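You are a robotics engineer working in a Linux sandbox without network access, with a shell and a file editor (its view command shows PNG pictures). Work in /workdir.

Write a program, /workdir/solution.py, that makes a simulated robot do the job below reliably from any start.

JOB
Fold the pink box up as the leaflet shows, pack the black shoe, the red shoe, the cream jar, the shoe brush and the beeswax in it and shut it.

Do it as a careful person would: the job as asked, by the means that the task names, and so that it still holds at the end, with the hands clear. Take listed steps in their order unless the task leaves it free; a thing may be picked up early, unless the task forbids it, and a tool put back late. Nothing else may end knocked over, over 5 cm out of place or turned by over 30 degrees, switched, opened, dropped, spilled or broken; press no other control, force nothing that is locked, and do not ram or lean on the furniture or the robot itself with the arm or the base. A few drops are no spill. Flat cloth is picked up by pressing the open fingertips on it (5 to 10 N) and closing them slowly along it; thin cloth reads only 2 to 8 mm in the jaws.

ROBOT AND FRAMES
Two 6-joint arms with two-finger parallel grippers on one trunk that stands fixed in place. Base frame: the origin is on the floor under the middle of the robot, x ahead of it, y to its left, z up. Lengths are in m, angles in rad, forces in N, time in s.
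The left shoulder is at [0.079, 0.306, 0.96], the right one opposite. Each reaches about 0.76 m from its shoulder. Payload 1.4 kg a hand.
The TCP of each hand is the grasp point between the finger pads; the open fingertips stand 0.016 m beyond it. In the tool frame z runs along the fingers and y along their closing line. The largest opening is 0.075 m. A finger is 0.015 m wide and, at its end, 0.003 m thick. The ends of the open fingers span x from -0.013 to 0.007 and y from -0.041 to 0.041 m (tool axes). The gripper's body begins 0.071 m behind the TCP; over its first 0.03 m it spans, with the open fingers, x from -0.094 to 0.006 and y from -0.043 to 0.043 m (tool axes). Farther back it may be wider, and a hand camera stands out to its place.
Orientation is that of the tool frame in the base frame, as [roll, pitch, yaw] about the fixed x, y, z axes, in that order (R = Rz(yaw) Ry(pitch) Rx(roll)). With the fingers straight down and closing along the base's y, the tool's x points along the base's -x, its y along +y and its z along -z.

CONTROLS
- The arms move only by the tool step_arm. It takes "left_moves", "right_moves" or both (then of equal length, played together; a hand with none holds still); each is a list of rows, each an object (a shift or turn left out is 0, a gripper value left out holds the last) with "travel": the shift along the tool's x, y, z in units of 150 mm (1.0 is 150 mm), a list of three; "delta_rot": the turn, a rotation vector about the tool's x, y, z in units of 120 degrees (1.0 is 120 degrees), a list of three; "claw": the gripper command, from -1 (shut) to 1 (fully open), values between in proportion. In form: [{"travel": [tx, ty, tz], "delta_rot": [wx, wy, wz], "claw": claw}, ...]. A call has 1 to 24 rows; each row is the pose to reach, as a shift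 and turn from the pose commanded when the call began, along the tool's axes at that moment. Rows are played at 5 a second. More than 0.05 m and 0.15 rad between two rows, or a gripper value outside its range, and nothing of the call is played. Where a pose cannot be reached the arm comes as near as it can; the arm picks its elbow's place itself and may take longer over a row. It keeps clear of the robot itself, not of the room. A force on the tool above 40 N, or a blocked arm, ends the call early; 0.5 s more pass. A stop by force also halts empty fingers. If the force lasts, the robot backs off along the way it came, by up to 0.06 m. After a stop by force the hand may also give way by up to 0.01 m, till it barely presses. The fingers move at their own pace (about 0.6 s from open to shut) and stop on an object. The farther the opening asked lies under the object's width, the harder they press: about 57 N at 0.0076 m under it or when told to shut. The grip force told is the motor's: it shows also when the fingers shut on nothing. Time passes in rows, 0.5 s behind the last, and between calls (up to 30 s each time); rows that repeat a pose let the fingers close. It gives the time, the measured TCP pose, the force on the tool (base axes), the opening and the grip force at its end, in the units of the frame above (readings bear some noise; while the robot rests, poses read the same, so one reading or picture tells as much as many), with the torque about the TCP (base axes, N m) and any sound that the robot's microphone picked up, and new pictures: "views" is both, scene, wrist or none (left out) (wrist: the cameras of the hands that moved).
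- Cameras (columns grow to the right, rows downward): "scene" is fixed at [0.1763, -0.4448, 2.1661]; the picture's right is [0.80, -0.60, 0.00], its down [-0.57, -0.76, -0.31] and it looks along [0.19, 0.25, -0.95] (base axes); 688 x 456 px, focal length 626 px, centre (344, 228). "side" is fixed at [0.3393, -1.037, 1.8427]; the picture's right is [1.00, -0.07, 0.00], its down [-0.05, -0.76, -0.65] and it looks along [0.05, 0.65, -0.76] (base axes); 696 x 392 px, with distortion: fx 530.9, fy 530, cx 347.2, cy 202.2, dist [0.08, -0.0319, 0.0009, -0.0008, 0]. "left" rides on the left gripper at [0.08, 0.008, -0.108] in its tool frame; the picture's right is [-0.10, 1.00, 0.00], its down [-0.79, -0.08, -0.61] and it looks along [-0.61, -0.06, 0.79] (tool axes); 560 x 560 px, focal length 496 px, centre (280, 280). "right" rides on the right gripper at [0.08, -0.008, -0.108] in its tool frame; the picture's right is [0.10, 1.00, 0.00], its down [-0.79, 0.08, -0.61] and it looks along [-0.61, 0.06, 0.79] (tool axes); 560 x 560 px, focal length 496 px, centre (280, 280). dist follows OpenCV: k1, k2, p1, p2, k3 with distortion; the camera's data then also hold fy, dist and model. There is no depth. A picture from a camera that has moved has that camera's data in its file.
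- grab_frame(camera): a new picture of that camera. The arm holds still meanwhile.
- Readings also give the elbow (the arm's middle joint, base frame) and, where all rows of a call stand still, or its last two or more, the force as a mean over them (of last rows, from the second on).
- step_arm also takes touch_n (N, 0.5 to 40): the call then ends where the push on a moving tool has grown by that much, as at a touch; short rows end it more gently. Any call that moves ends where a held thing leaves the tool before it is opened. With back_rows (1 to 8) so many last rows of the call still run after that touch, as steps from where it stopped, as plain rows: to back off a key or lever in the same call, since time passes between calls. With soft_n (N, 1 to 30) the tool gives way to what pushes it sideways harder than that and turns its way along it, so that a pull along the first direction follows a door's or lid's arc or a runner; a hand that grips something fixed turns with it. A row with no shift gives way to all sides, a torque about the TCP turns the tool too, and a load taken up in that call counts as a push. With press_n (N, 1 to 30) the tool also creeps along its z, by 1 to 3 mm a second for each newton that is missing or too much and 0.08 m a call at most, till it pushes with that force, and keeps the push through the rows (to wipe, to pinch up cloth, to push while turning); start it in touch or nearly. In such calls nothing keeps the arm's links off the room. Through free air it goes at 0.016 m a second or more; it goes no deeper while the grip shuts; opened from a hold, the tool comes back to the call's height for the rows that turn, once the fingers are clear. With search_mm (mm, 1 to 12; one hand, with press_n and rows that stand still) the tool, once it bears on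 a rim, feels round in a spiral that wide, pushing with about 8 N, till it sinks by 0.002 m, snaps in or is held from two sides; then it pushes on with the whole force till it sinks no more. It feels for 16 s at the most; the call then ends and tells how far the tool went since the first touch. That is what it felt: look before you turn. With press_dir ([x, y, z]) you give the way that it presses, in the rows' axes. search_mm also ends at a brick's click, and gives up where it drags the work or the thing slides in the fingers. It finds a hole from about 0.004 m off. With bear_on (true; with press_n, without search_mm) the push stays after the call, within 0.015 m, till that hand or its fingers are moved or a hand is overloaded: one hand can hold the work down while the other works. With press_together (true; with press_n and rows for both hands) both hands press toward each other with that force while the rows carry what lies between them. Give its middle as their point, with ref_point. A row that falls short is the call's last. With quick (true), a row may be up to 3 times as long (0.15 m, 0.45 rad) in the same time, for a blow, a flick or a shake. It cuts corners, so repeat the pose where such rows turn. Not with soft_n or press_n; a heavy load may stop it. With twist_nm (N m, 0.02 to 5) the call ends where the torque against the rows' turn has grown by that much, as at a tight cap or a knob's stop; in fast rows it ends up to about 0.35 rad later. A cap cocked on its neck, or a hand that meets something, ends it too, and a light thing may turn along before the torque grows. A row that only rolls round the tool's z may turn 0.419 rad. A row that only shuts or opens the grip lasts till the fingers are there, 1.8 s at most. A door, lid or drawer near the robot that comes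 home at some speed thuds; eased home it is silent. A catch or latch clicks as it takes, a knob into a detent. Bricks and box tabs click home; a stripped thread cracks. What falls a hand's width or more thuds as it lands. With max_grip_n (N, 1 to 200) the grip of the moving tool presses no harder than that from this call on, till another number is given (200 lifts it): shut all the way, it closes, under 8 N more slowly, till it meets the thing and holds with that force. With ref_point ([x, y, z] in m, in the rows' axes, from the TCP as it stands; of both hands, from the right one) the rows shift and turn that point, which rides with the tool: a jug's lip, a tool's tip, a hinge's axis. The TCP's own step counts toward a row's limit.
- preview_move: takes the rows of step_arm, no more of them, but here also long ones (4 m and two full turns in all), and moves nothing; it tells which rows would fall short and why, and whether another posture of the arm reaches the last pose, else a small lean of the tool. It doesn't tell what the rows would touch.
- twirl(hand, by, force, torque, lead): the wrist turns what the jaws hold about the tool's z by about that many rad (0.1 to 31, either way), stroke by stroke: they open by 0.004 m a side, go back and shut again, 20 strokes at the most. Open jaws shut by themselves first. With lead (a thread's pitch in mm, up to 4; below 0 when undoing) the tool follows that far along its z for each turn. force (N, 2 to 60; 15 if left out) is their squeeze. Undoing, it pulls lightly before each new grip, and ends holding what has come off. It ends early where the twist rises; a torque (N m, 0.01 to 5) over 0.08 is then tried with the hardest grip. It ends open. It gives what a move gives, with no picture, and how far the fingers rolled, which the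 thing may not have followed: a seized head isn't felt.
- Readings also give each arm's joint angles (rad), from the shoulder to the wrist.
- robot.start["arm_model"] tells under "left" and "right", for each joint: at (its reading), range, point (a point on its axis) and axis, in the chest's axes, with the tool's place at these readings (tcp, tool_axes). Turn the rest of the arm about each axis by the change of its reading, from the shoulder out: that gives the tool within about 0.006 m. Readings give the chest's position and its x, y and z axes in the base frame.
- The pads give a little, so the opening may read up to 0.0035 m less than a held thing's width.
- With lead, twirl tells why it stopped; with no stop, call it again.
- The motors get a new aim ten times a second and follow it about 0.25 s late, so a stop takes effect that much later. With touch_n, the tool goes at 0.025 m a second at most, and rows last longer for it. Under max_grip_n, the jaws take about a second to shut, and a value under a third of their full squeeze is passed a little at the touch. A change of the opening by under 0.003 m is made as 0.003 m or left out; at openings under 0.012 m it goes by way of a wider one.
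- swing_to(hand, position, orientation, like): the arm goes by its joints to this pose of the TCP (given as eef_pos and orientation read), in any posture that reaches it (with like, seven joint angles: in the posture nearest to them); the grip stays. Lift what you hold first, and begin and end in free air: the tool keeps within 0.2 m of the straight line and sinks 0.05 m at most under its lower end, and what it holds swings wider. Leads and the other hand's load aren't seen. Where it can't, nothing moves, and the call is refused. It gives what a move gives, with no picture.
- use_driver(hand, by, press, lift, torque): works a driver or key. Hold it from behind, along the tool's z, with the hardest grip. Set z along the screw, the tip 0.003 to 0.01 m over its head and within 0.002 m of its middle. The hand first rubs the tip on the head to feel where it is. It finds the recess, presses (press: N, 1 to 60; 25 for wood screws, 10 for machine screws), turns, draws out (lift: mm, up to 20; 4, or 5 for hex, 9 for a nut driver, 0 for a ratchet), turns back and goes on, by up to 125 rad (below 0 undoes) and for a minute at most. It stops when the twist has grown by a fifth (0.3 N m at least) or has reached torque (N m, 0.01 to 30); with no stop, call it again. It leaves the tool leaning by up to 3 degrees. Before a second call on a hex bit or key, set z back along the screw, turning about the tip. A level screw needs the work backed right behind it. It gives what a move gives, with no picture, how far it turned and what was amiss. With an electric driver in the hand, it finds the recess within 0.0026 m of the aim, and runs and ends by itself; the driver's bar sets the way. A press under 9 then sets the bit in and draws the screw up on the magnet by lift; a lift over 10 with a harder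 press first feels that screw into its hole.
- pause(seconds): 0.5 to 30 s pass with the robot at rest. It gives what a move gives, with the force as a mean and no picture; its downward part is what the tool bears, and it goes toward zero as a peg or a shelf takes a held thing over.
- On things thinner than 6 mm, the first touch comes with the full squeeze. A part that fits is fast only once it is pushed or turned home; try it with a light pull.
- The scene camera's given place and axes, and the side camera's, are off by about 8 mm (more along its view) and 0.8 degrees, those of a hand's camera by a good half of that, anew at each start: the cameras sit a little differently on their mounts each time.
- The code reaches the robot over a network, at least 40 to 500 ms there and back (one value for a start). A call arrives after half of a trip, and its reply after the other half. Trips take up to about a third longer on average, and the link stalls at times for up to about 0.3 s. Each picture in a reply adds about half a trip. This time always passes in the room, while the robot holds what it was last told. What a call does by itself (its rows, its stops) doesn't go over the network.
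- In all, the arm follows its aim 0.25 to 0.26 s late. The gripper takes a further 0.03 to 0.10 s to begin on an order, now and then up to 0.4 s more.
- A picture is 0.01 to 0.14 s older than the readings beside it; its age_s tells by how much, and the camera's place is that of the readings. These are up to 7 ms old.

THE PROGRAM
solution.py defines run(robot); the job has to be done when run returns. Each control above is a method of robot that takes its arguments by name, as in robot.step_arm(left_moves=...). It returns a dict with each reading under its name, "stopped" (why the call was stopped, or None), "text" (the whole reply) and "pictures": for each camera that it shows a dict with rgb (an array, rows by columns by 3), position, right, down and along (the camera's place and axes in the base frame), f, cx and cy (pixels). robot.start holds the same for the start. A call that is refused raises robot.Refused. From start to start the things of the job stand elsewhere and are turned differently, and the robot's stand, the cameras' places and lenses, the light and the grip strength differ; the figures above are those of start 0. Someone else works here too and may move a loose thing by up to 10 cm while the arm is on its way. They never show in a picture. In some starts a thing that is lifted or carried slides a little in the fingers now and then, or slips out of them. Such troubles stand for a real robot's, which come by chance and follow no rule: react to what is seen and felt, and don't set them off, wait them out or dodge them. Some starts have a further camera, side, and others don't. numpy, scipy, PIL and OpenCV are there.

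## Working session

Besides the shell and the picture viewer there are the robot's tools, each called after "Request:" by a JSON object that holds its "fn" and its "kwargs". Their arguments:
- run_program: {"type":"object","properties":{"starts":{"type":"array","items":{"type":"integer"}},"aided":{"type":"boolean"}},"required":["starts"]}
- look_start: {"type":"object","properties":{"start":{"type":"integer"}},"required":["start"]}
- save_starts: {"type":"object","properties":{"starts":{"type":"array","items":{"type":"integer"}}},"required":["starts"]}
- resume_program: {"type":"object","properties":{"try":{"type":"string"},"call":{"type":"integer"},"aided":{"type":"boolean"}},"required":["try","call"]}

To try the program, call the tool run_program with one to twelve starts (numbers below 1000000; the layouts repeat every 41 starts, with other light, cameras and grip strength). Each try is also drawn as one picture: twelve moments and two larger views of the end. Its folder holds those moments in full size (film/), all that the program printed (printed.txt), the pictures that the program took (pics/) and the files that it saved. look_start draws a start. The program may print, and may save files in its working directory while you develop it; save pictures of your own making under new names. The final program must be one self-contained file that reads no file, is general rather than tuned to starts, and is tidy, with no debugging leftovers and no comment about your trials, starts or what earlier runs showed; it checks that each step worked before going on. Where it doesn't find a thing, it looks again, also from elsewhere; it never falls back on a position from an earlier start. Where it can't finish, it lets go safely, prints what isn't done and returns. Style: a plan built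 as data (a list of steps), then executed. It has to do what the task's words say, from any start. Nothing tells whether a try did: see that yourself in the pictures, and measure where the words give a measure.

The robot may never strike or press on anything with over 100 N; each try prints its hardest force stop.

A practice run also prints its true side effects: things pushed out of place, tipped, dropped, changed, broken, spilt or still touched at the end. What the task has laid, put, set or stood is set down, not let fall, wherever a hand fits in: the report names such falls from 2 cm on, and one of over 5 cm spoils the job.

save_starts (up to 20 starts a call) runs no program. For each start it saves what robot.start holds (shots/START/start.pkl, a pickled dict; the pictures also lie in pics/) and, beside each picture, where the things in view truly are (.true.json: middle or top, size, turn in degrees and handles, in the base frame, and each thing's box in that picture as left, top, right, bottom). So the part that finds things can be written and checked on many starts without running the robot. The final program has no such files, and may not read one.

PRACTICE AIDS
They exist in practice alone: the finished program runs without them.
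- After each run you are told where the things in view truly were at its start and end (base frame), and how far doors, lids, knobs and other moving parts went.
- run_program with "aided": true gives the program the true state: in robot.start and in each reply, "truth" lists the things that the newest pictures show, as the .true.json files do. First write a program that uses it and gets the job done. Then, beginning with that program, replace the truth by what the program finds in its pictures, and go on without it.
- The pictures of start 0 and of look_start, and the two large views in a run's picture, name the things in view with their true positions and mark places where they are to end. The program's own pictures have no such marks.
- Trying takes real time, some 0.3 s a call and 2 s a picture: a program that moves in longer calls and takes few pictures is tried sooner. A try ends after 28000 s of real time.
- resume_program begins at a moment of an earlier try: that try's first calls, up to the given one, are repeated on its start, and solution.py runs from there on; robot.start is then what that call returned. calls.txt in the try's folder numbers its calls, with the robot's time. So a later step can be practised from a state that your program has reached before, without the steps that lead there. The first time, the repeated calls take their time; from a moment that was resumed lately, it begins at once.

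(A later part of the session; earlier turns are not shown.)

```bash
cd /workdir && python3 stats.py - 111 109; for d in runs/111_start*; do echo "# $d $(grep -c . $d/calls.txt) $(tail -1 $d/calls.txt | cut -c1-40)"; awk '/^== STAGE/{st=$3} /^== DO|^== leg|^== aside|^== draw/{last=$0} /^Setback/{print "   s" st, NR, $0, "<<", substr(last,1,110)}' $d/log.txt | grep -v "hook over" ; done
```

```text
Clamp  5/53; Drag  0/2; Grasp  28/142; Grip back ear 2/50; Grip front ear 0/48; Grip lid flap 2/24; Grip wing 0/44; LidStroke  1/23; Rake  0/3; Roll  14/37; SideStroke  16/66; Sweep  37/52; aside 3/132; carry 24/245; slide 2/86
5 Clamp : the side is not between the jaws
1 Grasp : a move was stopped 
10 Grasp : the beeswax is not where it was
2 Grasp : the black shoe did not come down to its place
7 Grasp : the black shoe is not between the jaws
1 Grasp : the black shoe is not where it was
1 Grasp : the cream jar is not where it was
1 Grasp : the red shoe slipped from the jaws
1 Grasp : the shoe brush did not come down to its place
1 Grasp : the shoe brush is not between the jaws
1 Grasp : the shoe brush is not where it was
2 Grasp : there is no place for the box at which the arms can go on
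2 Grip back ear: the box is not where it was
2 Grip lid flap: an arm cannot follow its way
1 LidStroke : the fingers did not get under the lid
2 Roll : the box is not where it was
3 Roll : the inner wall does not go down into the box
8 Roll : the inner wall slipped off the finger
1 Roll : the inner wall's tabs did not click into their slots
4 SideStroke : a move was stopped 
9 SideStroke : an arm cannot follow its way
3 SideStroke : the side slipped off the finger
1 Sweep : the box is not where it was
31 Sweep : the fingers did not hook over the lid's rim
1 Sweep : the hand did not get hold of the box
4 Sweep : the lid has come open again
1 aside: the arm cannot reach its place
1 aside: the inner wall does not go down into the box
1 aside: the red shoe is not between the jaws
4 carry: an arm cannot follow its way
6 carry: the arms cannot reach what is to be done
9 carry: the box is not where it was
5 carry: the hand did not get hold of the box
1 slide: a move was stopped 
1 slide: an arm cannot follow its way
# runs/111_start264 1297 1297 2097.6 s grab_frame
   s2 39 Setback: an arm cannot follow its way << == DO right side score 13 at [371.5 -75.1  -2.6] SideStroke r{sense-1, along0, pitch20} Hold l{}
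   s6 248 Setback: an arm cannot follow its way << == leg [395.9   5.2 156.4] [480.   0.  90.] 15 of 15 left
   s8 380 Setback: the cream jar is not where it was << == DO cream jar score 12 at [430.5  13.   67.2] Grasp r{}(0, 0, 0) c0 Grasp r{}(0, 0, 0) c4
   s9 459 Setback: the lid has come open again << == DO lid score 15 at [411.5  87.1  30.3] Sweep l{} FrontPinch r{} Sweep l{} Sweep l{} Shoehorn r{sense1, alon
# runs/111_start269 1023 1023 1833.3 s grab_frame
   s2 59 Setback: a move was stopped (stopped in row 20 (left hand): the arm was blocked (hand on something outside); the commanded pose is now the measured one) << == leg [ 380.2 -118.9 -112.7] [ 350. -135.  -90.] 6 of 6 [(array([-142.,   88.]), 30), (array([133., 175.]), 0
   s2 114 Setback: a move was stopped (stopped in row 1 (left hand): the arm was blocked (hand on something outside); the commanded pose is now the measured one) << == DO right side score 13 at [ 415.2 -136.5  131.4] SideStroke l{sense-1, along0, pitch20} Hold r{}
   s2 125 Setback: a move was stopped (stopped in row 17 (left hand): the arm was blocked (hand on something outside); the commanded pose is now the measured one) << == DO right side score 14 at [ 416.2 -137.2  131.3] SideStroke l{sense-1, along0, pitch20} Hold r{}
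# runs/111_start271 1006 1006 1973.6 s grab_frame
   s2 111 Setback: the left side is not between the jaws << == DO left side score 14 at [ 386.3 -129.5  103.5] Clamp r{sense1, along0, pitch0}
   s2 129 Setback: the left side is not between the jaws << == DO left side score 14 at [ 419.8 -118.7  105.2] Clamp r{sense1, along0, pitch0}
# runs/111_start275 798 798 1403.4 s grab_frame
# runs/111_start276 885 885 1558.1 s grab_frame
   s0 12 Setback: an arm cannot follow its way << 
   s6 257 Setback: the arms cannot reach what is to be done << == leg [386.9  -3.9   6.5] [410. -80.  45.] 9 of 9 right
   s6 269 Setback: the arms cannot reach what is to be done << == leg [409.6 -79.1  45.1] [ 410. -120.   45.] 4 of 4 right
   s6 280 Setback: the arms cannot reach what is to be done << == leg [ 408.7 -117.7   45. ] [ 410. -160.   45.] 4 of 4 right
   s6 312 Setback: the arms cannot reach what is to be done << == leg [ 451.8 -136.5   44.6] [420. -30. 105.] 14 of 14 right
   s8 397 Setback: the shoe brush did not come down to its place << == DO shoe brush score 15 at [440.5   3.1 165.2] Grasp r{}(0, -15, 0) c2 Grasp r{}(0, -15, 0) c5
# runs/111_start277 1316 1316 2224.0 s grab_frame
   s5 238 Setback: the fingers did not get under the lid << == DO back wall score 22 at [391.8  20.9 171.8] LidStroke r{sense1, along-60, pitch0} FrontPinch l{}
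   s9 470 Setback: the lid has come open again << == DO lid score 16 at [299.1 -44.7   0.3] Sweep l{} FrontPinch r{} Sweep l{} Sweep l{} Shoehorn r{sense1, alon
   s9 590 Setback: the box is not where it was << == DO lid score 20 at [300.7  -0.  -30. ] Sweep l{} FrontPinch r{} Sweep l{} Sweep l{} Shoehorn r{sense1, alon
# runs/111_start278 971 971 2003.9 s grab_frame
   s6 241 Setback: an arm cannot follow its way << == leg [374.9  11.6  14.9] [480.   0.  90.] 17 of 17 right
   s8 332 Setback: the beeswax is not where it was << == DO beeswax score 12 at [ 420.1 -118.8  149.9] Grasp r{}(90, 15, 0) c6 Grasp r{}(90, 15, 0) c6
   s8 339 Setback: the beeswax is not where it was << == DO beeswax score 12 at [ 420.1 -118.8  149.9] Grasp r{}(90, 15, 0) c6 Grasp r{}(90, 15, 0) c6
   s9 448 Setback: the lid has come open again << == DO lid score 13 at [405.3 -68.1 150.3] Sweep r{} FrontPinch l{} Sweep r{} Sweep r{} Shoehorn l{sense-1, alo
   s9 457 Setback: the hand did not get hold of the box << == DO lid score 16 at [393.4 -80.9 150.7] Sweep r{} FrontPinch l{} Sweep r{} Sweep r{} Shoehorn l{sense-1, alo
   s9 467 Setback: the box is not where it was << == leg [403.8 -99.4 150.4] [ 420. -105.  150.] 2 of 2 right
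   s9 477 Setback: the hand did not get hold of the box << == leg [403.8 -99.6 150.5] [ 440. -135.  150.] 4 of 4 right
   s9 487 Setback: the box is not where it was << == leg [ 404.7 -105.3  152.6] [350.  -75.  142.5] 5 of 5 right
   s9 497 Setback: the box is not where it was << == leg [ 404.6 -105.4  152.5] [370.  -45.  142.5] 5 of 5 right
   s9 507 Setback: the box is not where it was << == leg [ 404.4 -105.7  152.6] [380. -75. 120.] 8 of 8 right
   s9 517 Setback: the box is not where it was << == leg [ 404.2 -105.8  152.6] [ 380.  -120.   142.5] 4 of 4 right
   s9 527 Setback: the box is not where it was << == leg [ 404.1 -105.8  152.6] [380. -75. 120.] 8 of 8 right
   s9 538 Setback: the hand did not get hold of the box << == leg [ 404.2 -105.9  152.6] [380.  45.  60.] 20 of 20 left
   s9 548 Setback: the box is not where it was << == leg [ 404.1 -105.9  152.6] [ 400.  -160.   142.5] 4 of 4 right
   s9 558 Setback: the box is not where it was << == leg [ 404.1 -105.9  152.6] [ 360.  -150.   142.5] 5 of 5 right
   s9 568 Setback: the box is not where it was << == leg [ 404.3 -106.   152.6] [ 340.  -120.   142.5] 5 of 5 right
# runs/111_start279 790 790 1352.5 s grab_frame
   s7 289 Setback: an arm cannot follow its way << == DO lid flap score 16 at [409.1 103.4  30.3] Grip l{pitch15, sense1} FrontPinch r{}
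   s7 298 Setback: an arm cannot follow its way << == DO lid flap score 15 at [409.4 103.4  30.2] Grip l{pitch15, sense1} FrontPinch r{}
# runs/111_start281 861 861 1687.5 s grab_frame
   s3 172 Setback: the box is not where it was << == DO left back ear score 19 at [379.    0.3   0.2] Grip l{pitch75, sense1} Hold r{}
   s3 185 Setback: the box is not where it was << == DO left back ear score 19 at [379.4   0.9   0.2] Grip l{pitch75, sense1} Hold r{}
# runs/111_start282 909 909 1565.4 s grab_frame
# runs/111_start285 815 815 1453.0 s grab_frame
   s2 54 Setback: an arm cannot follow its way << == leg [ 411.3 -130.1   30.8] [360. -90. 105.] 16 of 16 [(array([-105.,   88.]), 30), (array([-100., -140.]), 
   s8 352 Setback: the shoe brush is not where it was << == DO shoe brush score 13 at [ 431.6 -118.4  149.9] Grasp r{}(0, -15, 0) c2 Grasp r{}(0, -15, 0) c5
# runs/111_start286 816 816 1632.8 s grab_frame
```

```bash
cd /workdir && p() { echo "##### $1"; sed -n "$2p" runs/111_start$1/log.txt | cut -c1-230; }; p 269 50,135; p 276 5,14
```

```text
##### 269
== leg [ 447.1 -103.3 -165.7] [ 368.2 -129.1 -104.2] 14 of 17 [(array([-105.,  -91.]), 30), (array([142.,  88.]), 0)]
    see 111 left 0.99
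  check ('left', 'right') True [0.8 0. ]
    see 121 scene 0.95
  survey [ 380.2 -118.9 -112.7]  | 383 -112 z742 yaw-113 t0  missing ['cream jar'] bla[-1 -9] red[-2 -5] sho[-5 -6] bee[-5 -8] cre[-6 -6]
== leg [ 380.2 -118.9 -112.7] [ 350. -135.  -90.] 6 of 6 [(array([-142.,   88.]), 30), (array([133., 175.]), 0)]
    see 127 left 1.00
  check ('left', 'right') True [2. 0.]
  !! 129 stopped in row 20 (left hand): the arm was blocked (hand on something outside); the commanded pose is now the measured one
Setback: a move was stopped (stopped in row 20 (left hand): the arm was blocked (hand on something outside); the commanded pose is now the measured one)
    see 146 scene 0.95
  survey [ 382.1 -118.9 -112.9]  | 384 -113 z742 yaw-113 t0  missing ['cream jar'] bla[ 0 -9] red[-2 -5] sho[-5 -6] bee[-5 -8] cre[-6 -6]
CHECKPOINT 0146 call 146 t222 cpu25
== DO left side score 14 at [ 382.1 -118.9 -112.9] SideStroke l{sense-1, along0, pitch-30} Hold r{}
    see 151 right 1.02
  check ['right', 'left'] True [1.4 0.1]
  155 hold miss [ 0.9 -0.6 -2.3] P [  1.1   2.3 -20.9] g75.0/0 
    see 157 left 0.97
  check ['left', 'right'] True [0.7 0. ]
  165 anch tip [40.8 -0.8] P [-10.8  -0.7  -2.6] g75.0/0 
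  166 10 tip [40.7  5.3] P [-11.1   0.2   1.4] g75.0/0 SL8
  167 14 tip [40.3  8.5] P [-11.1  -0.    1.8] g75.0/1 SL12
  168 18 tip [39.3 11.9] P [-11.1  -0.3   1.9] g75.0/0 SL18
  169 22 tip [38.5 13.7] P [-11.1   0.1   1.9] g75.0/0 SL21
  170 26 tip [37.7 15.2] P [-11.2   0.2   1.6] g75.0/0 SL23
  179 anch tip [40.9 -0.8] P [-8.  -0.6 -2.6] g75.0/0 SL6
  181 up tip [ 0.8 36.6] P [-4.3 -0.3 -0.6] g75.0/0 SL94
    see 187 scene 0.96
  survey [ 382.1 -119.7 -112.9] SL48 | 383 -113 z741 yaw-113 t0  missing ['cream jar'] bla[ 0 -9] red[-1 -5] sho[-5 -6] bee[-4 -8] cre[-6 -6]
CHECKPOINT 0187 call 187 t288 cpu26
== station [ 410.  -135.   127.5] 1.71
== leg [ 382.1 -119.7 -112.9] [ 403.  -131.2  157.4] 19 of 25 [(array([-105.,  -91.]), 30), (array([-95., 215.]), 30)]
    see 193 left 0.98
  check ('left', 'right') True [1. 0.]
    see 203 scene 0.10
    see 203 scene 0.93
  survey [ 399.2 -161.   173.4] SL49 | 402 -154 z742 yaw174 t0  missing ['cream jar'] bla[ 1 -9] red[-1 -5] sho[-4 -6] bee[-3 -8] cre[-3  3]
== leg [ 399.2 -161.   173.4] [ 410.  -135.   127.5] 11 of 11 [(array([105., -91.]), 0), (array([-133.,  175.]), 0)]
== aside cream jar 11 right [ 458. -451.    4.] [ 519. -460.    0.]
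  look cream jar 0.83 [ -2. -11.   0.] 66
  look cream jar 0.83 [1. 1. 4.] 65
  215 astride miss [ 0.1 -1.5  2.6] P [-0.2  0.2 -0.7] g75.0/0 
  216 gripped miss [-1.3 -0.2 -0.1] P [0.  0.3 0.1] g42.8/17 
  look cream jar 0.73 [ 0.   0.  -7.7] 58
  226 down miss [ 1.1 -2.5  2.6] P [-0.1 -0.1 -0.6] g42.8/16 
  look cream jar 0.82 [  2.  -1. -12.] 69
    see 233 scene 0.95
  survey [ 399.5 -160.6  173.5] SL49 | 402 -154 z742 yaw174 t0  missing ['cream jar'] bla[ 1 -9] red[ 0 -4] sho[-3 -6] bee[-3 -8] cre[-3 -8]
== leg [ 399.5 -160.6  173.5] [ 410.  -135.   127.5] 11 of 11 [(array([105., -91.]), 0), (array([-133.,  175.]), 0)]
    see 239 left 0.97
  check ('left', 'right') True [1.1 0. ]
    see 248 scene 1.00
  survey [ 415.2 -136.5  131.4] SL49 | 418 -130 z742 yaw132 t0  missing ['cream jar'] bla[ 2 -8] red[ 0 -4] sho[-3 -6] bee[-2 -8] cre[-3 -8]
== DO right side score 13 at [ 415.2 -136.5  131.4] SideStroke l{sense-1, along0, pitch20} Hold r{}
    see 253 right 1.03
  check ['right', 'left'] True [0.4 0.3]
  257 hold miss [ 0.5  0.5 -3.4] P [ -0.7   2.  -21.4] g75.0/0 SL46
    see 259 left 0.97
  check ['left', 'right'] True [1.  0.3]
  267 anch tip [40.8 -0.3] P [-10.7   0.4  -2. ] g75.0/0 SL46
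  268 10 tip [40.1  3.9] P [-10.7   0.1   2. ] g75.0/0 SL46 SR6
  269 14 tip [39.5  7. ] P [-10.7   0.2   2.5] g75.0/0 SL46 SR11
  270 18 tip [38.5 10.2] P [-10.8   0.1   2.8] g75.0/0 SL46 SR15
  !! 271 stopped in row 1 (left hand): the arm was blocked (hand on something outside); the commanded pose is now the measured one
Setback: a move was stopped (stopped in row 1 (left hand): the arm was blocked (hand on something outside); the commanded pose is now the measured one)
    see 286 scene 1.02
  survey [ 416.2 -137.2  131.3] SL49 SR16 | 419 -131 z741 yaw132 t0  missing ['cream jar'] bla[ 2 -8] red[ 1 -4] sho[-2 -5] bee[-2 -8] cre[-3 -8]
CHECKPOINT 0286 call 286 t456 cpu34
== DO right side score 14 at [ 416.2 -137.2  131.3] SideStroke l{sense-1, along0, pitch20} Hold r{}
    see 290 right 1.00
  check ['right', 'left'] True [0.6 0.3]
  296 hold miss [-1.   0.3 -4.1] P [ -0.8   1.9 -21.1] g74.8/0 SL46 SR5
    see 298 left 0.84
  check ['left', 'right'] True [0.3 0.2]
  !! 305 stopped in row 17 (left hand): the arm was blocked (hand on something outside); the commanded pose is now the measured one
Setback: a move was stopped (stopped in row 17 (left hand): the arm was blocked (hand on something outside); the commanded pose is now the measured one)
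    see 320 scene 1.00
  survey [ 416.7 -137.6  131.1] SL49 SR18 | 420 -132 z741 yaw131 t0  missing ['cream jar'] bla[ 2 -8] red[ 1 -4] sho[-2 -5] bee[-2 -8] cre[-3 -8]
CHECKPOINT 0320 call 320 t506 cpu35
== station [ 430. -105.  120.] 2.08
== leg [ 416.7 -137.6  131.1] [ 430. -105.  120.] 4 of 4 [(array([ 100., -140.]), 15), (array([-105.,   88.]), 0)]
    see 326 left 1.04
  check ('left', 'right') True [1.2 0.2]
    see 335 scene 0.96
  survey [ 428.2 -108.7  121.2] SL49 SR16 | 430 -103 z742 yaw122 t0  missing ['cream jar'] bla[ 2 -9] red[ 1 -5] sho[-2 -5] bee[-2 -8] cre[-3 -8]
== DO right side score 22 at [ 428.2 -108.7  121.2] SideStroke l{sense-1, along0, pitch20} Hold r{}
##### 276
  survey [385.2 -39.9  32.9]  | 382 -55 z741 yaw33 t0  missing [] bla[ 2 13] red[ 2 12] cre[ 7 12] sho[ 6 14] bee[ 7 13]
    see 7 left 1.00
    see 11 left 0.99
    see 14 left 0.96
    see 17 left 0.96
  REFUSED 18 swing_to it found no way there; nothing moved
  !! 19 left hand out of reach, approached as far as the arm can: row 19 (row 19: the arm would meet the robot's body; short by 0.005 m and 0.087 rad)
Setback: an arm cannot follow its way
  !! 22 left hand out of reach, approached as far as the arm can: row 2 (row 2: the arm would meet the robot's body; short by 0.008 m and 0.0 rad)
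  !! 23 left hand out of reach, approached as far as the arm can: row 1 (row 1: the arm would meet the robot's body; short by 0.01 m and 0.0 rad)
```

```bash
cd /workdir && cat src/g_fold.py
```

```text
# ---------------------------------------------------------------- folding

def check_box(cell, hands, *ways):
    """Make sure from close by, else from above, that the box has not been moved, and let the ways follow it."""
    world, before = cell.world, cell.world.box()
    world.doubt_box(2, 0.7)
    seen = any(world.see_box(cell.look(hand)) > 0.6 for hand in hands) or world.see_box(cell.look("scene")) > 0.5
    print("  check", hands, seen, apart(world.box(), before))  #D
    expect(seen and (apart(world.box(), before) < (12, 4)).all(), "the box is not where it was")
    for way in ways:
        way.follow(before, world.box())


def take_hold(hold):
    hold.arm.move(hold.at(45), hold.at(28))
    hold.arm.settle(1.5)
    hold.arm.move(*hold.prelude(), hold.at(8), hold.at(3), hold.at(0), *[hold.at(0, 1)] * 3, step=10)
    show("hold", hold)
    expect(length(hold.miss()) < 12 and hold.arm.gap() > 1, "the hand did not get hold of the box")


def let_go(hold):
    hold.arm.move(*[hold.at(0)] * 3, hold.at(15), hold.at(60), step=15)


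def take_places(cell, way, hold=None):
    """Bring the working hand over its place, and let the other one hold the box."""
    park(cell, OTHER[way.arm.hand])
    travel(way.arm, Pose(way.outline()[0].tool, OPEN))
    if hold:
        travel(hold.arm, hold.at(60))
        check_box(cell, [hold.arm.hand, way.arm.hand], way, hold)
        take_hold(hold)
    check_box(cell, [way.arm.hand] + ([hold.arm.hand] if hold else []), way)


@contextlib.contextmanager
def in_place(cell, way, hold=None):
    take_places(cell, way, hold)
    yield way.arm
    if hold:
        let_go(hold)
    park(cell, OTHER[way.arm.hand])


def swept(angles, name, *stages, without=()):
    """The box's points at all stages of a crease's turn."""
    fixed = set(PANELS) - set(family(name))
    return np.concatenate([surface(angles, without)] + [surface({**angles, name: stage}, fixed) for stage in stages])


class SideStroke(Finger):
    """The outer finger's pad lifts a side wall by its edge."""

    WIDTH, YIELD, FIRM, LEAN, GAP = 41.1, 5.7, 11.0, 4.0, 74.0

    def __init__(self, frame, sense, pitch):
        super().__init__(frame, sense, pitch)
        self.cost = np.interp(pitch, (-10, 0, 10, 20), (8, 6.5, 1.5, 0.5))       # the fingertip's corner holds the edge best

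    def beside(self, height, force=(0, 0), off=5.0):
        return self.at(self.WIDTH + off, height - CARD / 2, self.LEAN, self.GAP, force)

    def along_arc(self, angle, rest, overlap, most):
        """The pose with the wall at an angle, its edge so far up the pad, and the force that this takes."""
        need = self.YIELD * np.clip((angle - rest) / (18 + 0.4 * rest), 0, 1)
        inward = min(most, max(need, 2.0) / max(sin(angle), 0.01))
        lift = (need - inward * sin(angle)) / max(cos(angle), 0.3)
        x, z = self.WIDTH * cos(angle) + CARD / 2 * sin(angle), self.WIDTH * sin(angle) - CARD / 2 * cos(angle)
        return self.at(x, z - overlap, self.LEAN, self.GAP, (-inward, lift))

    def outline(self):
        return [self.beside(60), self.along_arc(0, 0, 0, self.FIRM), self.along_arc(24, 0, 0, self.FIRM),
                self.along_arc(45, 5, 3, 8), self.along_arc(70, 5, 3, 8)]


def lift_side_ways(angles, name):
    frame, outward = crease_frame(angles, name), np.sign(CREASE[name][0, 3])
    strokes = [SideStroke(frame, sense, pitch) for sense in (1, -1) for pitch in (-30, -20, -10, 0, 10, 20)]
    holding = holds([(-outward * x, 0) for x in (20, 45, 70)], (-35, -15, 0, 15, 35), (2 * outward, 0, -23))
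    return [(Ways(strokes, surface(angles, family(name))), Ways(holding, swept(angles, name, 70)))]


def touch_table(finger, above, down):
    """Set the fingertip on the table, and take the height read there for the table's."""
    finger.arm.move(above)
    finger.arm.settle()
    finger.arm.move(Pose(down.tool, down.gap, at=down.at), down, step=5)
    if -1.5 < finger.miss()[2] < 5:
        finger.frame = shift(z=finger.miss()[2]) @ finger.frame


def meet_edge(stroke, force):
    """Push the finger against the flap's edge, and take the place where it stops for the edge's. Tells if it does stop."""
    touch_table(stroke, stroke.beside(10), stroke.beside(0, (0, -2)))
    stroke.arm.move(stroke.beside(0, (-3, -3), 0), stroke.beside(0, (-force, -2), 0), step=6)
    if length(stroke.miss()[:2]) > 16:
        return False
    stroke.frame = shift(*np.clip(stroke.miss()[:2], -10, 10)) @ stroke.frame
    stroke.arm.move(stroke.beside(0, (-force, -2), 0), step=6)
    show("anch", stroke)
    return True


def lift_side(cell, name, stroke, hold):
    """A first, short stroke leaves the edge a little off the table, so that the second gets under it."""
    with in_place(cell, stroke, hold) as arm:
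        frame = stroke.frame
        cell.world.set_angle(name, 0, 15)
        for angle in range(10, 39, 4) if meet_edge(stroke, stroke.FIRM) else ():
            arm.move(stroke.along_arc(angle, 0, 0, stroke.FIRM), step=3)
            show(angle, stroke)
            if stroke.push()[0] > -6:
                arm.move(stroke.at(10, 30, stroke.LEAN, stroke.GAP))
            if stroke.place()[1] > stroke.WIDTH * sin(23) - CARD / 2:
                break
        stroke.frame = frame
        arm.move(stroke.beside(12), step=12)
        if not meet_edge(stroke, 8):
            arm.move(stroke.beside(0))
        arm.move(*[stroke.along_arc(angle, 5, 3, 8) for angle in range(10, 71, 5)], step=3)
        show("up", stroke)
        lifted = stroke.push()[0] < -2.5
        stroke.frame = frame
        arm.move(stroke.at(stroke.place()[0], 35, stroke.LEAN, stroke.GAP), stroke.beside(35), stroke.beside(60), step=10)
        expect(lifted, f"the {name} slipped off the finger")
        cell.world.set_angle(name, 43, 5)


class Clamp(Finger):
    """The jaws take a raised flap from its free edge and turn it round its crease; the table holds the rest flat."""

    RADIUS, PEAK = 18.0, 152.0

    def around(self, angle, inner=0.0, outer=0.0, back=0.0, press=0.0):
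        """The tool in line with the flap at an angle, the pads so far to its inner and outer side."""
        radius = self.RADIUS + back
        return self.at(radius * cos(angle) + outer * sin(angle), radius * sin(angle) - outer * cos(angle),
                       90 - angle, inner + outer, (0, -press))

    def astride(self, back=0.0):
        return self.around(80, 8, 39, back)

    def outline(self):
        return [self.astride(60), self.astride(-6), self.around(110), self.around(self.PEAK, press=3)]


def bend_side_ways(angles, name):
    frame = crease_frame(angles, name)
    clamps = [Clamp(frame, sense, pitch) for sense in (1, -1) for pitch in (-40, -30, -20, -10, 0, 10, 20)]
    return [(Ways(clamps, surface(angles, family(name))), None)]


def bend_side(cell, name, clamp):
    """Bend a side far over, so that it springs back to upright. Jaws that have only its rim take it again, deeper."""
    back = np.clip(20 * sin(cell.world.angle(name)) - clamp.RADIUS, -9, 0)
    with in_place(cell, clamp) as arm:
        arm.move(clamp.astride(60), clamp.astride(30))
        arm.settle(1.5)
        arm.move(clamp.astride(back))
        show("astride", clamp)
        cell.world.set_angle(name, 0, 30)
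        arm.move(*[clamp.around(80, 8, outer, back) for outer in (30, 22, 14)])
        for _ in range(3):
            arm.move(*[clamp.around(80, half, half, back) for half in (8, 4, 0, 0, 0)])
            show("clamped", clamp)
            expect(arm.squeeze() or arm.gap() > 1, f"the {name} is not between the jaws")
            arm.move(*[clamp.around(angle, press=3) for angle in np.linspace(85, clamp.PEAK, 11)], turn=7)
            expect(arm.squeeze() or arm.gap() > 1, f"the {name} slipped from the jaws")
            if arm.gap() < 4 and clamp.place()[1] < 17.5:
                cell.call("pause", seconds=7)
                cell.creased.add(name)
            show("over", clamp)
            arm.move(*[clamp.around(angle) for angle in range(135, 84, -10)], *[clamp.around(85, 12, 12)] * 3)
            if name in cell.creased:
                break
            back = -2
        for crease in family(name):
            cell.world.set_angle(crease, 85 if crease == name else -13, 4)
        arm.move(clamp.around(85, 12, 12, 60))
        show("rel", clamp)


def mix(before, after, share):
    return {name: angle + (after[name] - angle) * share for name, angle in before.items()}


class Grip(Way):
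    """The jaws take a flap and lead it from where it stands over a peak, and back to where it will rest.

    With no pitch the tool points at the crease, else partly along it. To spare the wrist it may start rolled ahead
    of the flap, which the jaws then bring round as they shut.
    """

    def __init__(self, name, stages, sense, pitch, ahead, spot, play):
        self.name, self.spot, self.pitch, self.sense, self.play = name, spot, pitch, sense, play
        self.start, self.peak, self.rest = stages
        self.taken = {**self.start, name: self.start[name] + ahead}
        self.turn = rz(pitch) @ pose_of(np.c_[(0, sense, 0), (0, 0, -sense), (-1, 0, 0)])
        self.frame, self.cost = np.eye(4), ahead / 15

    def at(self, angles, play=0.0, back=0.0):
        lead, pivot = max(self.taken[self.name] - angles[self.name], 0), 8 * cos(self.pitch)
        flap = self.frame @ crease_frame(angles, self.name) @ ry(-angles[self.name]) @ shift(*self.spot)
        return Pose(flap @ shift(pivot) @ ry(-lead) @ shift(-pivot) @ self.turn @ shift(z=-TIP - back), 2 * play + 0.5 * lead)

    def through(self, before, after, count):
        return [self.at(mix(before, after, share)) for share in np.linspace(0, 1, count)]

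    def outline(self):
        return [self.at(self.start, self.play, 50), self.at(self.start, self.play), *self.through(self.taken, self.peak, 7),
                self.at(self.rest, 10, 50)]


def grip_ways(angles, name, peak, places, play, touched, holding, held=()):
    """Ways to grip a flap at places given as (pitch, spot), and to hold the box meanwhile."""
    peak = {**angles, **peak}
    rest = {**mix(peak, angles, 0.6), name: 0.635 * (peak[name] - 11)}
    grips = [Grip(name, (angles, peak, rest), sense, pitch, ahead, spot, play)
             for sense in (1, -1) for pitch, spot in places for ahead in (0, 25, 50)]
    stages = [mix(angles, peak, share) for share in (0, 0, *np.linspace(0, 1, 7))] + [rest]
    return [(Ways(grips, [surface(stage, touched) for stage in stages]),
             Ways(holding, np.concatenate([surface(stage, held) for stage in stages[2:9:2]])))]


def ear_ways(angles, name):
    outward, up = np.sign(CREASE[name][0, 3]), np.sign(crease_frame(angles, name)[2, 1])
    places = [(up * pitch, (33 - 6 * cos(pitch), up)) for pitch in (60, 75, 90, 105, 120)]
    spots = [(-outward * x, y) for x, y in ((65, 0), (80, 175), (0, 200), (70, -125))]
    side = PANELS[name][0]
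    return grip_ways({**angles, side: 88}, name, {name: 153}, places, 17, (name, side), holds(spots, (-45, 0, 45, 90), (0, 0, -8)))


def wing_ways(angles, name):
    up = np.sign(CREASE[name][0, 3])
    places = [(up * pitch, (16 + 8 * sin(pitch), up * 18 * sin(pitch))) for pitch in (20, 40, 55, 70, 85)]
    return grip_ways(angles, name, {name: 150, "back wall": min(angles["back wall"], 30)}, places, 13, [name], front_pinches(-75, -40, 0, 40, 75), FRONT)


def flap_ways(angles, name):
    places = [(pitch, (15 + 6 * abs(sin(pitch)), 85 * np.sign(pitch) * (abs(pitch) > 35))) for pitch in range(-75, 76, 15)]
    return grip_ways(angles, name, {name: 118, "back wall": min(angles["back wall"], 20)}, places, 13, [name], front_pinches(-75, -40, 0, 40, 75), FRONT)


def turn_flap(cell, name, grip, hold):
    with in_place(cell, grip, hold) as arm:
        arm.move(*[grip.at(grip.start, grip.play, 50)] * 2, grip.at(grip.start, grip.play, 30))
        arm.settle(1.5)
        arm.move(*[grip.at(grip.start, play) for play in (grip.play, 9, 4)], *grip.through(grip.start, grip.taken, 5),
                 *[grip.at(grip.taken)] * 3, step=10)
        show("clamped", grip)
        expect(arm.squeeze(), f"the {name} is not between the jaws")
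        cell.world.set_angle(name, 40, 20)
        arm.move(*grip.through(grip.taken, grip.peak, 12), turn=7)
        expect(arm.squeeze(), f"the {name} slipped from the jaws")
        cell.call("pause", seconds=5)
        cell.creased.add(name)
        show("over", grip)
        arm.move(*grip.through(grip.peak, grip.rest, 6), *[grip.at(grip.rest, 10)] * 2, grip.at(grip.rest, 10, 50), turn=7)
        show("rel", grip)
        for crease in lineage(name):
            cell.world.set_angle(crease, grip.rest[crease], 5)


class Roll(Finger):
    """The inner fingertip lifts the front wall by the inner wall's edge, pushes it over and presses it down inside."""

    WIDTH, TORQUE, BACK, GAP, LEAN = 87.6, 270.0, 2.7, 55.0, -2.0
    TOP = 41.1

    def tip(self, x, z, force=(0, 0), gap=GAP, lean=LEAN):
        return self.at(x, z, lean, gap, force, inner=True)

    def beside(self, height, force=(0, 0), off=5.0):
        return self.tip(self.WIDTH + self.BACK + off, height - CARD / 2, force)

    def rising(self, angle, overlap, rest=None, peak=45):
        """The three panels rise as one, their edge so far up the finger's back; rest is where they spring back to."""
        need = np.interp(angle, (0, 22, 40, 85), (0, 300, 310, 220)) / self.WIDTH
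        inward = min(8.0, max(need, 2.0) / max(sin(angle), 0.01))
        if rest:
            need *= np.clip((angle - rest) / (peak - rest), 0, 1)
            inward = need / sin(angle)
        lift = (need - inward * sin(angle)) / max(cos(angle), 0.3)
        x, z = self.WIDTH * cos(angle) + CARD / 2 * sin(angle), self.WIDTH * sin(angle) - CARD / 2 * cos(angle)
        return self.tip(x + self.BACK + 0.17 * overlap, z - overlap, (-inward, lift))

    def tipping(self, angle, overlap, more=0.0):
        """The front wall stands against the sides, and the inner wall tips over by an angle."""
        radius = self.WIDTH - self.TOP - overlap
        along, across = np.array([-sin(angle), cos(angle)]), np.array([-cos(angle), -sin(angle)])
        x, z = (self.BACK, self.TOP) + radius * along - CARD / 2 * across
        force = np.interp(angle, (0, 28, 90), (0, 255, 210)) / radius + more
        ease = np.interp(angle, (45, 80), (0, 1))
        return self.tip(x + 2 * ease, z, (1.3 * ease - force * cos(angle), -force * sin(angle)))

    def tipped(self):
        """The angle to which the finger has tipped the inner wall."""
        x, z = self.place() - (self.BACK, self.TOP)
        return bearing(z, -x)

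    def astride(self, gap, z, press=0.0):
        """The jaws lie round the doubled wall."""
        return self.tip(-4.5 - max(gap - 9, 0) / 2, z, (0, -press), gap, 0)

    def outline(self):
        return [self.beside(60), self.rising(0, 0), self.rising(45, 3), self.tipping(28, 8), self.tipping(60, 8),
                self.tip(-30, 31, (1, -10), 42, 0), self.tip(-8, 5, (0, -22), 0, 0)]


def roll_ways(angles, name):
    frame = crease_frame(angles, name)
    rolls = [Roll(frame, sense, pitch) for sense in (1, -1) for pitch in (-30, -20, -10, 0, 10, 20)]
    holding = holds([(x, 45) for x in (-35, 0, 35)], (70, 90, 110), (0, -3, -22))
    return [(Ways(rolls, surface(angles, FRONT)), Ways(holding, swept(angles, name, 90)))]


def loosen_front(roll):
    """Each stroke leaves the edge higher, so that the next gets farther under it."""
    arm, frame = roll.arm, roll.frame
    meet_edge(roll, 7)
    arm.move(*[roll.rising(angle, 0) for angle in (6, 12, 18, 20, 18, 12, 6)], roll.beside(4, (-2, 0), 0), roll.beside(4), step=4)
    show("rel", roll)
    roll.frame = frame
    meet_edge(roll, 5)
    arm.move(*[roll.rising(angle, 3) for angle in range(5, 46, 5)], step=5)
    show(45, roll)
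    expect(roll.push()[0] < -1.5, "the front wall slipped off the finger")
    arm.move(*[roll.rising(angle, 3, 20) for angle in range(40, 9, -10)], step=10)


def raise_front(roll, rest, bent):
    """Stand the front wall up from the angle at which it rests, and tip the inner wall over from how far it is bent."""
    arm, overlap = roll.arm, 9 + 0.16 * bent
    arm.move(roll.beside(6), step=10)
    arm.move(*[roll.rising(angle, overlap, rest, rest + 22) for angle in (*range(12, 61, 4), *range(65, 96, 5))], step=8)
    show(95, roll)
    for last in range(30, 91, 15):
        arm.move(*[roll.tipping(angle, 9) for angle in (last - 10, last - 5, last)], step=5)
        show(("tip", last, "%.0f" % roll.tipped()), roll)
        for more in (1.5, 3, 4.5):      # where the ears hold the wall back, the push must stay square to it
            if roll.tipped() < last - 10:
                arm.move(*[roll.tipping(roll.tipped() + lead, 9, more) for lead in (4, 8, 12)], step=5)
                show(("more", more, "%.0f" % roll.tipped()), roll)
        arm.cell.world.set_angle("wall top", max(0.635 * (roll.tipped() - 22), bent), 7)
        expect(last <= bent + 20 or length(roll.push()) > 3, "the inner wall slipped off the finger")
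        expect(roll.tipped() > last - 18, "the inner wall is caught on an ear")


def latch_front(cell, roll):
    """Press the inner wall down, pinch it home, and push it down under a light grip till its tabs click."""
    arm, clicks = roll.arm, cell.clicks
    for x, z, force in ((-30, 36, 8), (-30, 31, 10), (-28, 25, 10), (-26, 19, 9), (-23, 13, 7), (-23, 13, 10), (-23, 13, 13)):
        arm.move(roll.tip(x, z, (1, -force), 42, 0), step=4)
        show(("down", z), roll)
        if roll.place()[1] < 17:
            break
    expect(roll.place()[1] < 26, "the inner wall does not go down into the box")
    for gap in (26, 20, 14):
        arm.move(*[roll.tip(1.5 - gap, 10, (0, 0), gap, 0)] * 2, step=4)
    for grip in (15, 13, 21, 14, 23, 13, 25, 14, 23, 12, 27, 14, 25, 16):
        with contextlib.suppress(Stuck):
            if arm.gap() > 10:
                arm.move(*[roll.astride(0, 10)] * 6, *[roll.astride(0, 5, 22)] * 4, step=4, max_grip_n=200)
                show("pinched", roll)
            if cell.clicks < clicks + 2:
                arm.move(*[roll.astride(0, 10)] * 2, *[roll.astride(20, 13)] * 4, step=4)
                arm.move(*[roll.astride(0, 13)] * 8, step=4, max_grip_n=grip)
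                arm.move(*[roll.astride(0, 5, max(22, grip + 3))] * 4, step=4)
                show(("pushed", grip, arm.reading("grasp_force")), roll)
        if cell.clicks >= clicks + 2:
            for crease, angle in (("front wall", 90), ("wall top", 80), ("inner wall", 100)):
                cell.world.set_angle(crease, angle, 0.05)
            break
    arm.move(roll.astride(0, 6), *[roll.astride(28, 8)] * 4, step=4, max_grip_n=200)
    expect(cell.clicks >= clicks + 2, "the inner wall's tabs did not click into their slots")
    arm.move(roll.astride(28, 70))
    show("rel", roll)


def roll_front(cell, name, roll, hold):
    world = cell.world
    rest, bent = world.angle(name), max(world.angle("wall top"), 0)
    with in_place(cell, roll, hold):
        world.set_angle(name, 20, 30)
        if rest < 14:
            loosen_front(roll)
        for end in ENDS:
            world.set_angle(f"{end} side", 88, 5)
        raise_front(roll, max(rest, 18), bent)
        latch_front(cell, roll)


class LidStroke(Finger):
    """The back of the shut fingers goes under the edge of the lid's flap and raises lid and back wall."""

    WIDTH, TILT, MOST = 201.5, 8.0, 96.0

    def beside(self, height):
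        return self.at(self.WIDTH + 12, height, 30, 0.0)

    def under(self, angle, rest=0.0):
        """The edge lies on the fingers' back at an angle; rest is where the lid springs back to."""
        need, overlap = np.interp(angle, (rest, rest + 26, 100), (0, 260, 220)) / self.WIDTH, 20.0
        lean, slant = np.interp(angle, (20, 80), (30, 10)), max(angle, 35)
        x = self.WIDTH * cos(angle) + 6 - overlap * sin(lean)
        return self.at(x, self.WIDTH * sin(angle) - overlap * cos(lean), lean, 0.0, (-need * cos(90 - slant), need * sin(90 - slant)))

    def outline(self):
        return [self.beside(70), self.beside(3)] + [self.under(angle) for angle in (10, 35, 60, 80, self.MOST)]


def raise_lid_ways(angles, name):
    frame = crease_frame(angles, name)
    strokes = [LidStroke(frame, sense, pitch, along) for sense in (1, -1) for pitch in (-30, -15, 0, 15) for along in (-60, 0, 60)]
    return [(Ways(strokes, surface(angles, family(name))),
             Ways(front_pinches(-60, 0, 60, height=15), swept({**angles, "lid": 22}, name, 20, 45, 70, 86, without=FRONT)))]


def raise_lid(cell, name, stroke, hold):
    """The holding hand tips the box, so that the lid's edge comes off the table."""
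    with in_place(cell, stroke, hold) as arm:
        toe = hold.frame @ shift(y=-72.2)
        hold.arm.move(hold.at(0, 1).moved(toe @ rx(stroke.TILT) @ inverse(toe)), turn=2)
        show("tilt", hold)
        arm.move(*[stroke.beside(70)] * 2, stroke.beside(25))
        arm.settle(1.5)
        arm.move(stroke.beside(3), stroke.under(7), step=8)
        show("under", stroke)
        cell.world.set_angle(name, 0, 30)
        arm.move(*[stroke.under(angle) for angle in range(10, 35, 4)], step=10)
        show(34, stroke)
        expect(stroke.push()[0] < -0.7, "the fingers did not get under the lid")
        hold.arm.move(hold.at(0, 1), turn=2)
        arm.move(*[stroke.under(angle) for angle in np.arange(36, stroke.MOST + 1, 4)], step=16)
        show("top", stroke)
        cell.call("pause", seconds=3)
        arm.move(*[stroke.under(angle, 54) for angle in range(92, 41, -5)], step=20)
        arm.move(Pose(shift(z=50) @ arm.goal.tool))
        show("back", stroke)
        cell.world.set_angle(name, 42, 15)
        cell.world.set_angle("lid", 1, 2)
```

```bash
cd /workdir && p() { echo "##### $1"; sed -n "$2p" runs/111_start$1/log.txt | cut -c1-250; }; p 271 98,150; p 276 245,318; p 279 280,302
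```

```text
##### 271
  201 34 tip [-5.1 16.5] P [-3.3  0.   1.4] g74.9/0 SL5 SR88 FR-12 BR-13
  211 anch tip [40.6 -1.2] P [-7.4 -0.1 -2. ] g74.9/0 SL5 SR88 FR-12 BR-13
  212 up tip [13.3 35.7] P [-5.9 -0.  -0.5] g74.9/0 SL74 SR88 FR-12 BR-13
    see 218 scene 0.88
  survey [ 386.3 -129.5  103.5] SL41 SR91 FR-10 BR-11 | 390 -129 z741 yaw103 t0 SL36 missing [] bla[-2  0] red[-2  2] cre[-2  1] bee[-2  0] sho[-2  1]
CHECKPOINT 0218 call 218 t378 cpu23
== DO left side score 14 at [ 386.3 -129.5  103.5] Clamp r{sense1, along0, pitch0}
    see 221 right 0.91
  check ['right'] True [0.8 0.2]
  225 astride tip [16.9  9.8] P [ 0.1 -0.   0.3] g46.9/0 SL36
  227 clamped tip [-1.5 20.1] P [ 0.7  0.2 -3.6] g7.3/13 SL61
  squeezed 3.6
  squeezed 0.0
Setback: the left side is not between the jaws
    see 239 scene 0.35
    see 239 scene 0.87
  survey [380.9 -89.8 103.1] SL31 SR91 FR-8 BR-10 | 385 -90 z742 yaw103 t0  missing [] bla[-1  0] red[-2  2] cre[-2  1] bee[-2  0] sho[-2  1]
CHECKPOINT 0239 call 239 t416 cpu24
== station [ 420. -120.  105.] 0.44
== leg [380.9 -89.8 103.1] [ 420. -120.  105.] 4 of 4 left
    see 242 left 0.97
  check ['left'] True [1.1 0.2]
  245 hold miss [-0.6  0.  -1.2] P [-0.   0.3  0.6] g2.0/55 SR86 FR-12 BR-13
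    see 252 scene 0.86
  survey [ 419.8 -118.7  105.2] SL31 SR91 FR-13 BR-10 | 424 -119 z742 yaw105 t0  missing [] bla[-1  0] red[-1  2] cre[-2  1] bee[-2  1] sho[-1  1]
== DO left side score 14 at [ 419.8 -118.7  105.2] Clamp r{sense1, along0, pitch0}
    see 256 right 1.02
  check ['right'] True [0.4 0.3]
  259 astride tip [17.3  7.4] P [-0.2 -0.1  0.1] g46.9/0 SL29
  !! 261 stopped in row 2 (right hand): the held thing left the tool; the commanded pose is now the measured one
  262 clamped tip [ 2.  10.8] P [-0.2  0.  -0.3] g0.0/42 SL27
Setback: the left side is not between the jaws
    see 271 scene 0.37
    see 271 scene 0.80
  survey [411.3 -75.9 105.5] SL13 SR91 FR-13 BR-10 | 415 -77 z742 yaw105 t0  missing [] bla[-1  0] red[-1  2] cre[-2  2] bee[-2  1] sho[-1  1]
CHECKPOINT 0271 call 271 t466 cpu26
== station [390. 105.  75.] 1.12
== leg [411.3 -75.9 105.5] [390. 105.  75.] 11 of 11 left
== aside red shoe 7 left [519. 206. -39.] [515. 271.   0.]
  look red shoe 0.69 [0. 3. 1.] 63
  look red shoe 0.66 [-2.  0.  1.] 53
  280 astride miss [-0.9 -0.5  1.1] P [-0.  -0.1 -0.4] g74.9/0 SR86 FR-12 BR-13
  281 gripped miss [-2.5 -0.5 -1.2] P [-0.4 -0.1  0.5] g38.0/16 SR86 FR-12 BR-13
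  look red shoe 0.39 [  1.   -9.  -13.1] 43
  288 down miss [0.4 0.3 2.1] P [ 0.4 -0.1 -1. ] g38.0/16 SR86 FR-12 BR-13
  look red shoe 0.72 [ 4.  0. -4.] 59
    see 295 scene 0.82
  survey [411.4 -75.8 105.5] SL13 SR91 FR-13 BR-10 | 415 -77 z742 yaw105 t0  missing [] bla[-1  0] cre[-1  2] bee[-2  1] sho[-1  1] red[-2  2]
== leg [411.4 -75.8 105.5] [390. 105.  75.] 11 of 11 left
    see 298 left 1.08
  check ['left'] True [1.7 0. ]
  302 hold miss [-0.9 -0.6 -0.3] P [0.1 0.1 0.2] g2.0/55 SR86 FR-12 BR-13
    see 307 scene 0.92
##### 276
    see 449 scene 0.82
  survey [386.9  -3.9   6.5] SL88 SR94 FL91 FR86 BL90 BR90 FW90 WT80 IW100 BW41 LID2 | 378 -9 z741 yaw6 t0  missing [] red[6 3] cre[13  3] sho[12  5] bee[13  4] bla[5 5]
== STAGE 6 fold the lid's wings in
CHECKPOINT 0449 call 449 t789 cpu43
== station [410. -80.  45.] 0.21
== leg [386.9  -3.9   6.5] [410. -80.  45.] 9 of 9 right
    see 453 right 0.94
  check ['right'] True [1.5 0. ]
  457 hold miss [0.5 0.6 0.7] P [ 0.1 -0.1 -0.5] g8.6/50 SL90 FL90 FR90 BL89 FW90 WT80 IW100 BW41
    see 463 scene 0.75
    see 463 scene 0.75
  survey [409.5 -78.9  45.2] SL90 SR94 FL91 FR86 BL90 BR89 FW90 WT80 IW100 BW39 LID3 | 401 -85 z741 yaw44 t0  missing [] red[6 3] cre[12  3] sho[11  5] bee[13  4] bla[4 5]
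Setback: the arms cannot reach what is to be done
    see 464 scene 0.77
    see 464 scene 0.78
  survey [409.6 -79.1  45.1] SL90 SR94 FL91 FR86 BL90 BR89 FW90 WT80 IW100 BW39 LID4 | 401 -85 z741 yaw44 t0  missing [] red[6 3] cre[12  3] sho[11  5] bee[13  4] bla[4 5]
CHECKPOINT 0464 call 464 t822 cpu52
== station [ 410. -120.   45.] 0.38
== leg [409.6 -79.1  45.1] [ 410. -120.   45.] 4 of 4 right
    see 467 right 0.98
  check ['right'] True [1.5 0.1]
  471 hold miss [-0.3 -0.9  0.8] P [-0.2  0.1 -0.1] g8.6/50 SL90 FL90 FR90 BL89 FW90 WT80 IW101 BW41
    see 476 scene 0.82
  survey [ 408.7 -117.6   45. ] SL92 SR94 FL91 FR86 BL90 BR89 FW90 WT80 IW100 BW39 LID4 | 401 -124 z741 yaw44 t0 SL90 FL90 missing [] red[5 3] cre[12  3] sho[11  5] bee[12  4] bla[4 5]
Setback: the arms cannot reach what is to be done
    see 477 scene 0.84
  survey [ 408.7 -117.7   45. ] SL92 SR94 FL91 FR86 BL90 BR89 FW90 WT80 IW100 BW38 LID4 | 401 -124 z741 yaw44 t0 SL90 FL90 missing [] red[5 3] cre[12  3] sho[11  6] bee[12  4] bla[4 5]
CHECKPOINT 0477 call 477 t850 cpu61
== station [ 410. -160.   45.] 0.38
== leg [ 408.7 -117.7   45. ] [ 410. -160.   45.] 4 of 4 right
    see 480 right 0.98
  check ['right'] True [1.3 0.2]
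  484 hold miss [-0.6 -2.2 -1.7] P [0.1 0.4 1. ] g8.6/50 SL90 FL90 FR90 BL89 FW90 WT79 IW101 BW41
    see 489 scene 0.87
  survey [ 408.1 -156.    45.3] SL92 SR94 FL91 FR86 BL90 BR89 FW90 WT80 IW100 BW38 LID4 | 400 -163 z741 yaw45 t0 SL90 FL90 BL89 missing [] red[5 3] cre[12  3] sho[11  6] bee[12  4] bla[4 6]
Setback: the arms cannot reach what is to be done
    see 490 scene 0.86
  survey [ 407.9 -156.2   45.3] SL92 SR94 FL91 FR86 BL90 BR88 FW90 WT80 IW100 BW38 LID4 | 400 -163 z741 yaw45 t0 SL90 FL90 BL89 missing [] red[5 3] cre[12  3] sho[11  6] bee[12  4] bla[4 6]
CHECKPOINT 0490 call 490 t878 cpu69
== station [ 450. -135.   45.] 0.37
== leg [ 407.9 -156.2   45.3] [ 450. -135.   45.] 4 of 4 right
    see 494 right 0.98
  check ['right'] True [1.8 0. ]
  496 hold miss [ 0.5 -0.8  0.9] P [-0.1  0.2 -0.3] g8.6/50 SL90 FL90 FR90 BL89 FW90 WT79 IW101 BW41
    see 502 scene 0.79
    see 502 scene 0.79
  survey [ 448.6 -132.5   45.1] SL92 SR95 FL91 FR86 BL90 BR88 FW90 WT80 IW100 BW38 LID4 | 442 -140 z741 yaw44 t0 SL90 FL90 missing [] red[5 3] cre[12  3] sho[10  5] bee[12  4] bla[4 6]
== DO right wing score 13 at [ 448.6 -132.5   45.1] Grip l{pitch40, sense1} FrontPinch r{}
    see 507 right 1.00
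  check ['right', 'left'] True [3.3 0.3]
  509 hold miss [ 1.  -1.4 -1. ] P [-0.2  0.3  0.6] g8.6/51 SL90 FL90 FR90 BL89 FW90 WT79 IW102 BW40
    see 511 left 0.83
  check ['left', 'right'] True [6.8 0.6]
  514 clamped miss [-0.3  0.  -0.4] P [-1.2  1.1  0.7] g2.1/50 SL90 FL90 BL89 BR89 FW90 WT79 IW102 LID-2
  516 over miss [-1.  -1.6 -0.2] P [0.1 0.8 0.2] g2.1/50 SL90 FL90 BR89 FW90 WT79 IW102 WR148
  517 rel miss [ 0.6  0.5 -2. ] P [-0.5  0.4  0.9] g20.1/0 SL90 FL90 BL89 FW90 WT79 IW102 WR87
    see 523 scene 0.80
    see 523 scene 0.81
  survey [ 451.8 -136.5   44.6] SL92 SR95 FL91 FR86 BL90 BR88 FW90 WT80 IW100 BW35 LID5 WR92 | 443 -141 z741 yaw44 t0 SL90 FL90 missing [] red[5 3] cre[12  3] sho[10  5] bee[11  4] bla[4 5]
CHECKPOINT 0523 call 523 t953 cpu78
== station [420. -30. 105.] 0.11
== leg [ 451.8 -136.5   44.6] [420. -30. 105.] 14 of 14 right
    see 527 right 0.99
  check ['right'] True [1.4 0.1]
  529 hold miss [-1.2  1.3 -1.3] P [-0.1 -0.2  0.7] g8.6/50 SL90 FL90 FR90 BL89 FW90 WT79 IW102 BW39
    see 534 scene 0.80
  survey [419.  -31.  104.6] SL93 SR94 FL91 FR86 BL90 BR88 FW90 WT80 IW100 BW35 LID4 WR92 | 413 -35 z741 yaw104 t0  missing [] red[5 3] cre[11  3] sho[10  5] bee[12  4] bla[4 5]
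Setback: the arms cannot reach what is to be done
    see 535 scene 0.83
  survey [419.3 -31.1 104.6] SL93 SR94 FL91 FR86 BL89 BR88 FW90 WT80 IW100 BW36 LID4 WR92 | 413 -35 z741 yaw104 t0  missing [] red[5 3] cre[11  2] sho[10  5] bee[12  4] bla[4 5]
CHECKPOINT 0535 call 535 t981 cpu85
== station [440.   0. 105.] 0.38
== leg [419.3 -31.1 104.6] [440.   0. 105.] 3 of 3 left
    see 538 left 1.00
##### 279
  check ['right'] True [0.6 0.2]
  506 hold miss [-1.3  0.2 -2. ] P [-0.3  0.   0.7] g8.6/50 SL90 FL90 FR90 BL89 FW90 WT80 IW101 BW34 WL87
    see 515 scene 0.79
    see 515 scene 0.80
  survey [409.1 103.4  30.3] SL93 SR94 FL85 FR86 BL89 BR89 FW90 WT80 IW100 BW30 LID5 WL94 WR93 | 410 103 z741 yaw30 t0 WL87 WR87 missing ['red shoe'] bla[1 0] cre[0 1] sho[-1  0] bee[0 0] red[0 3]
== DO lid flap score 16 at [409.1 103.4  30.3] Grip l{pitch15, sense1} FrontPinch r{}
  REFUSED 516 swing_to it found no way there; nothing moved
  !! 517 left hand out of reach, approached as far as the arm can: row 22 (row 22: the arm would meet the robot's body; short by 0.006 m and 0.017 rad)
  !! 518 left hand out of reach, approached as far as the arm can: row 1 (row 1: the arm would meet the robot's body; short by 0.011 m and 0.052 rad)
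Setback: an arm cannot follow its way
    see 524 scene 0.80
    see 524 scene 0.80
  survey [409.4 103.4  30.2] SL93 SR94 FL85 FR86 BL89 BR90 FW90 WT80 IW100 BW30 LID5 WL94 WR93 | 410 103 z741 yaw30 t0 WL87 WR87 missing ['red shoe'] bla[1 0] cre[0 1] sho[-1  0] bee[0 0] red[0 3]
CHECKPOINT 0524 call 524 t921 cpu55
== DO lid flap score 15 at [409.4 103.4  30.2] Grip l{pitch15, sense1} FrontPinch r{}
  REFUSED 525 swing_to it found no way there; nothing moved
  !! 526 left hand out of reach, approached as far as the arm can: row 22 (row 22: the arm would meet the robot's body; short by 0.004 m and 0.017 rad)
  !! 527 left hand out of reach, approached as far as the arm can: row 1 (row 1: the arm would meet the robot's body; short by 0.011 m and 0.052 rad)
Setback: an arm cannot follow its way
    see 533 scene 0.78
    see 533 scene 0.79
  survey [409.4 103.3  30.2] SL93 SR94 FL85 FR86 BL89 BR90 FW90 WT80 IW100 BW30 LID5 WL94 WR93 | 410 103 z741 yaw30 t0 WL87 WR87 missing ['red shoe'] bla[2 0] cre[0 1] sho[0 0] bee[0 0] red[0 3]
CHECKPOINT 0533 call 533 t934 cpu56
```

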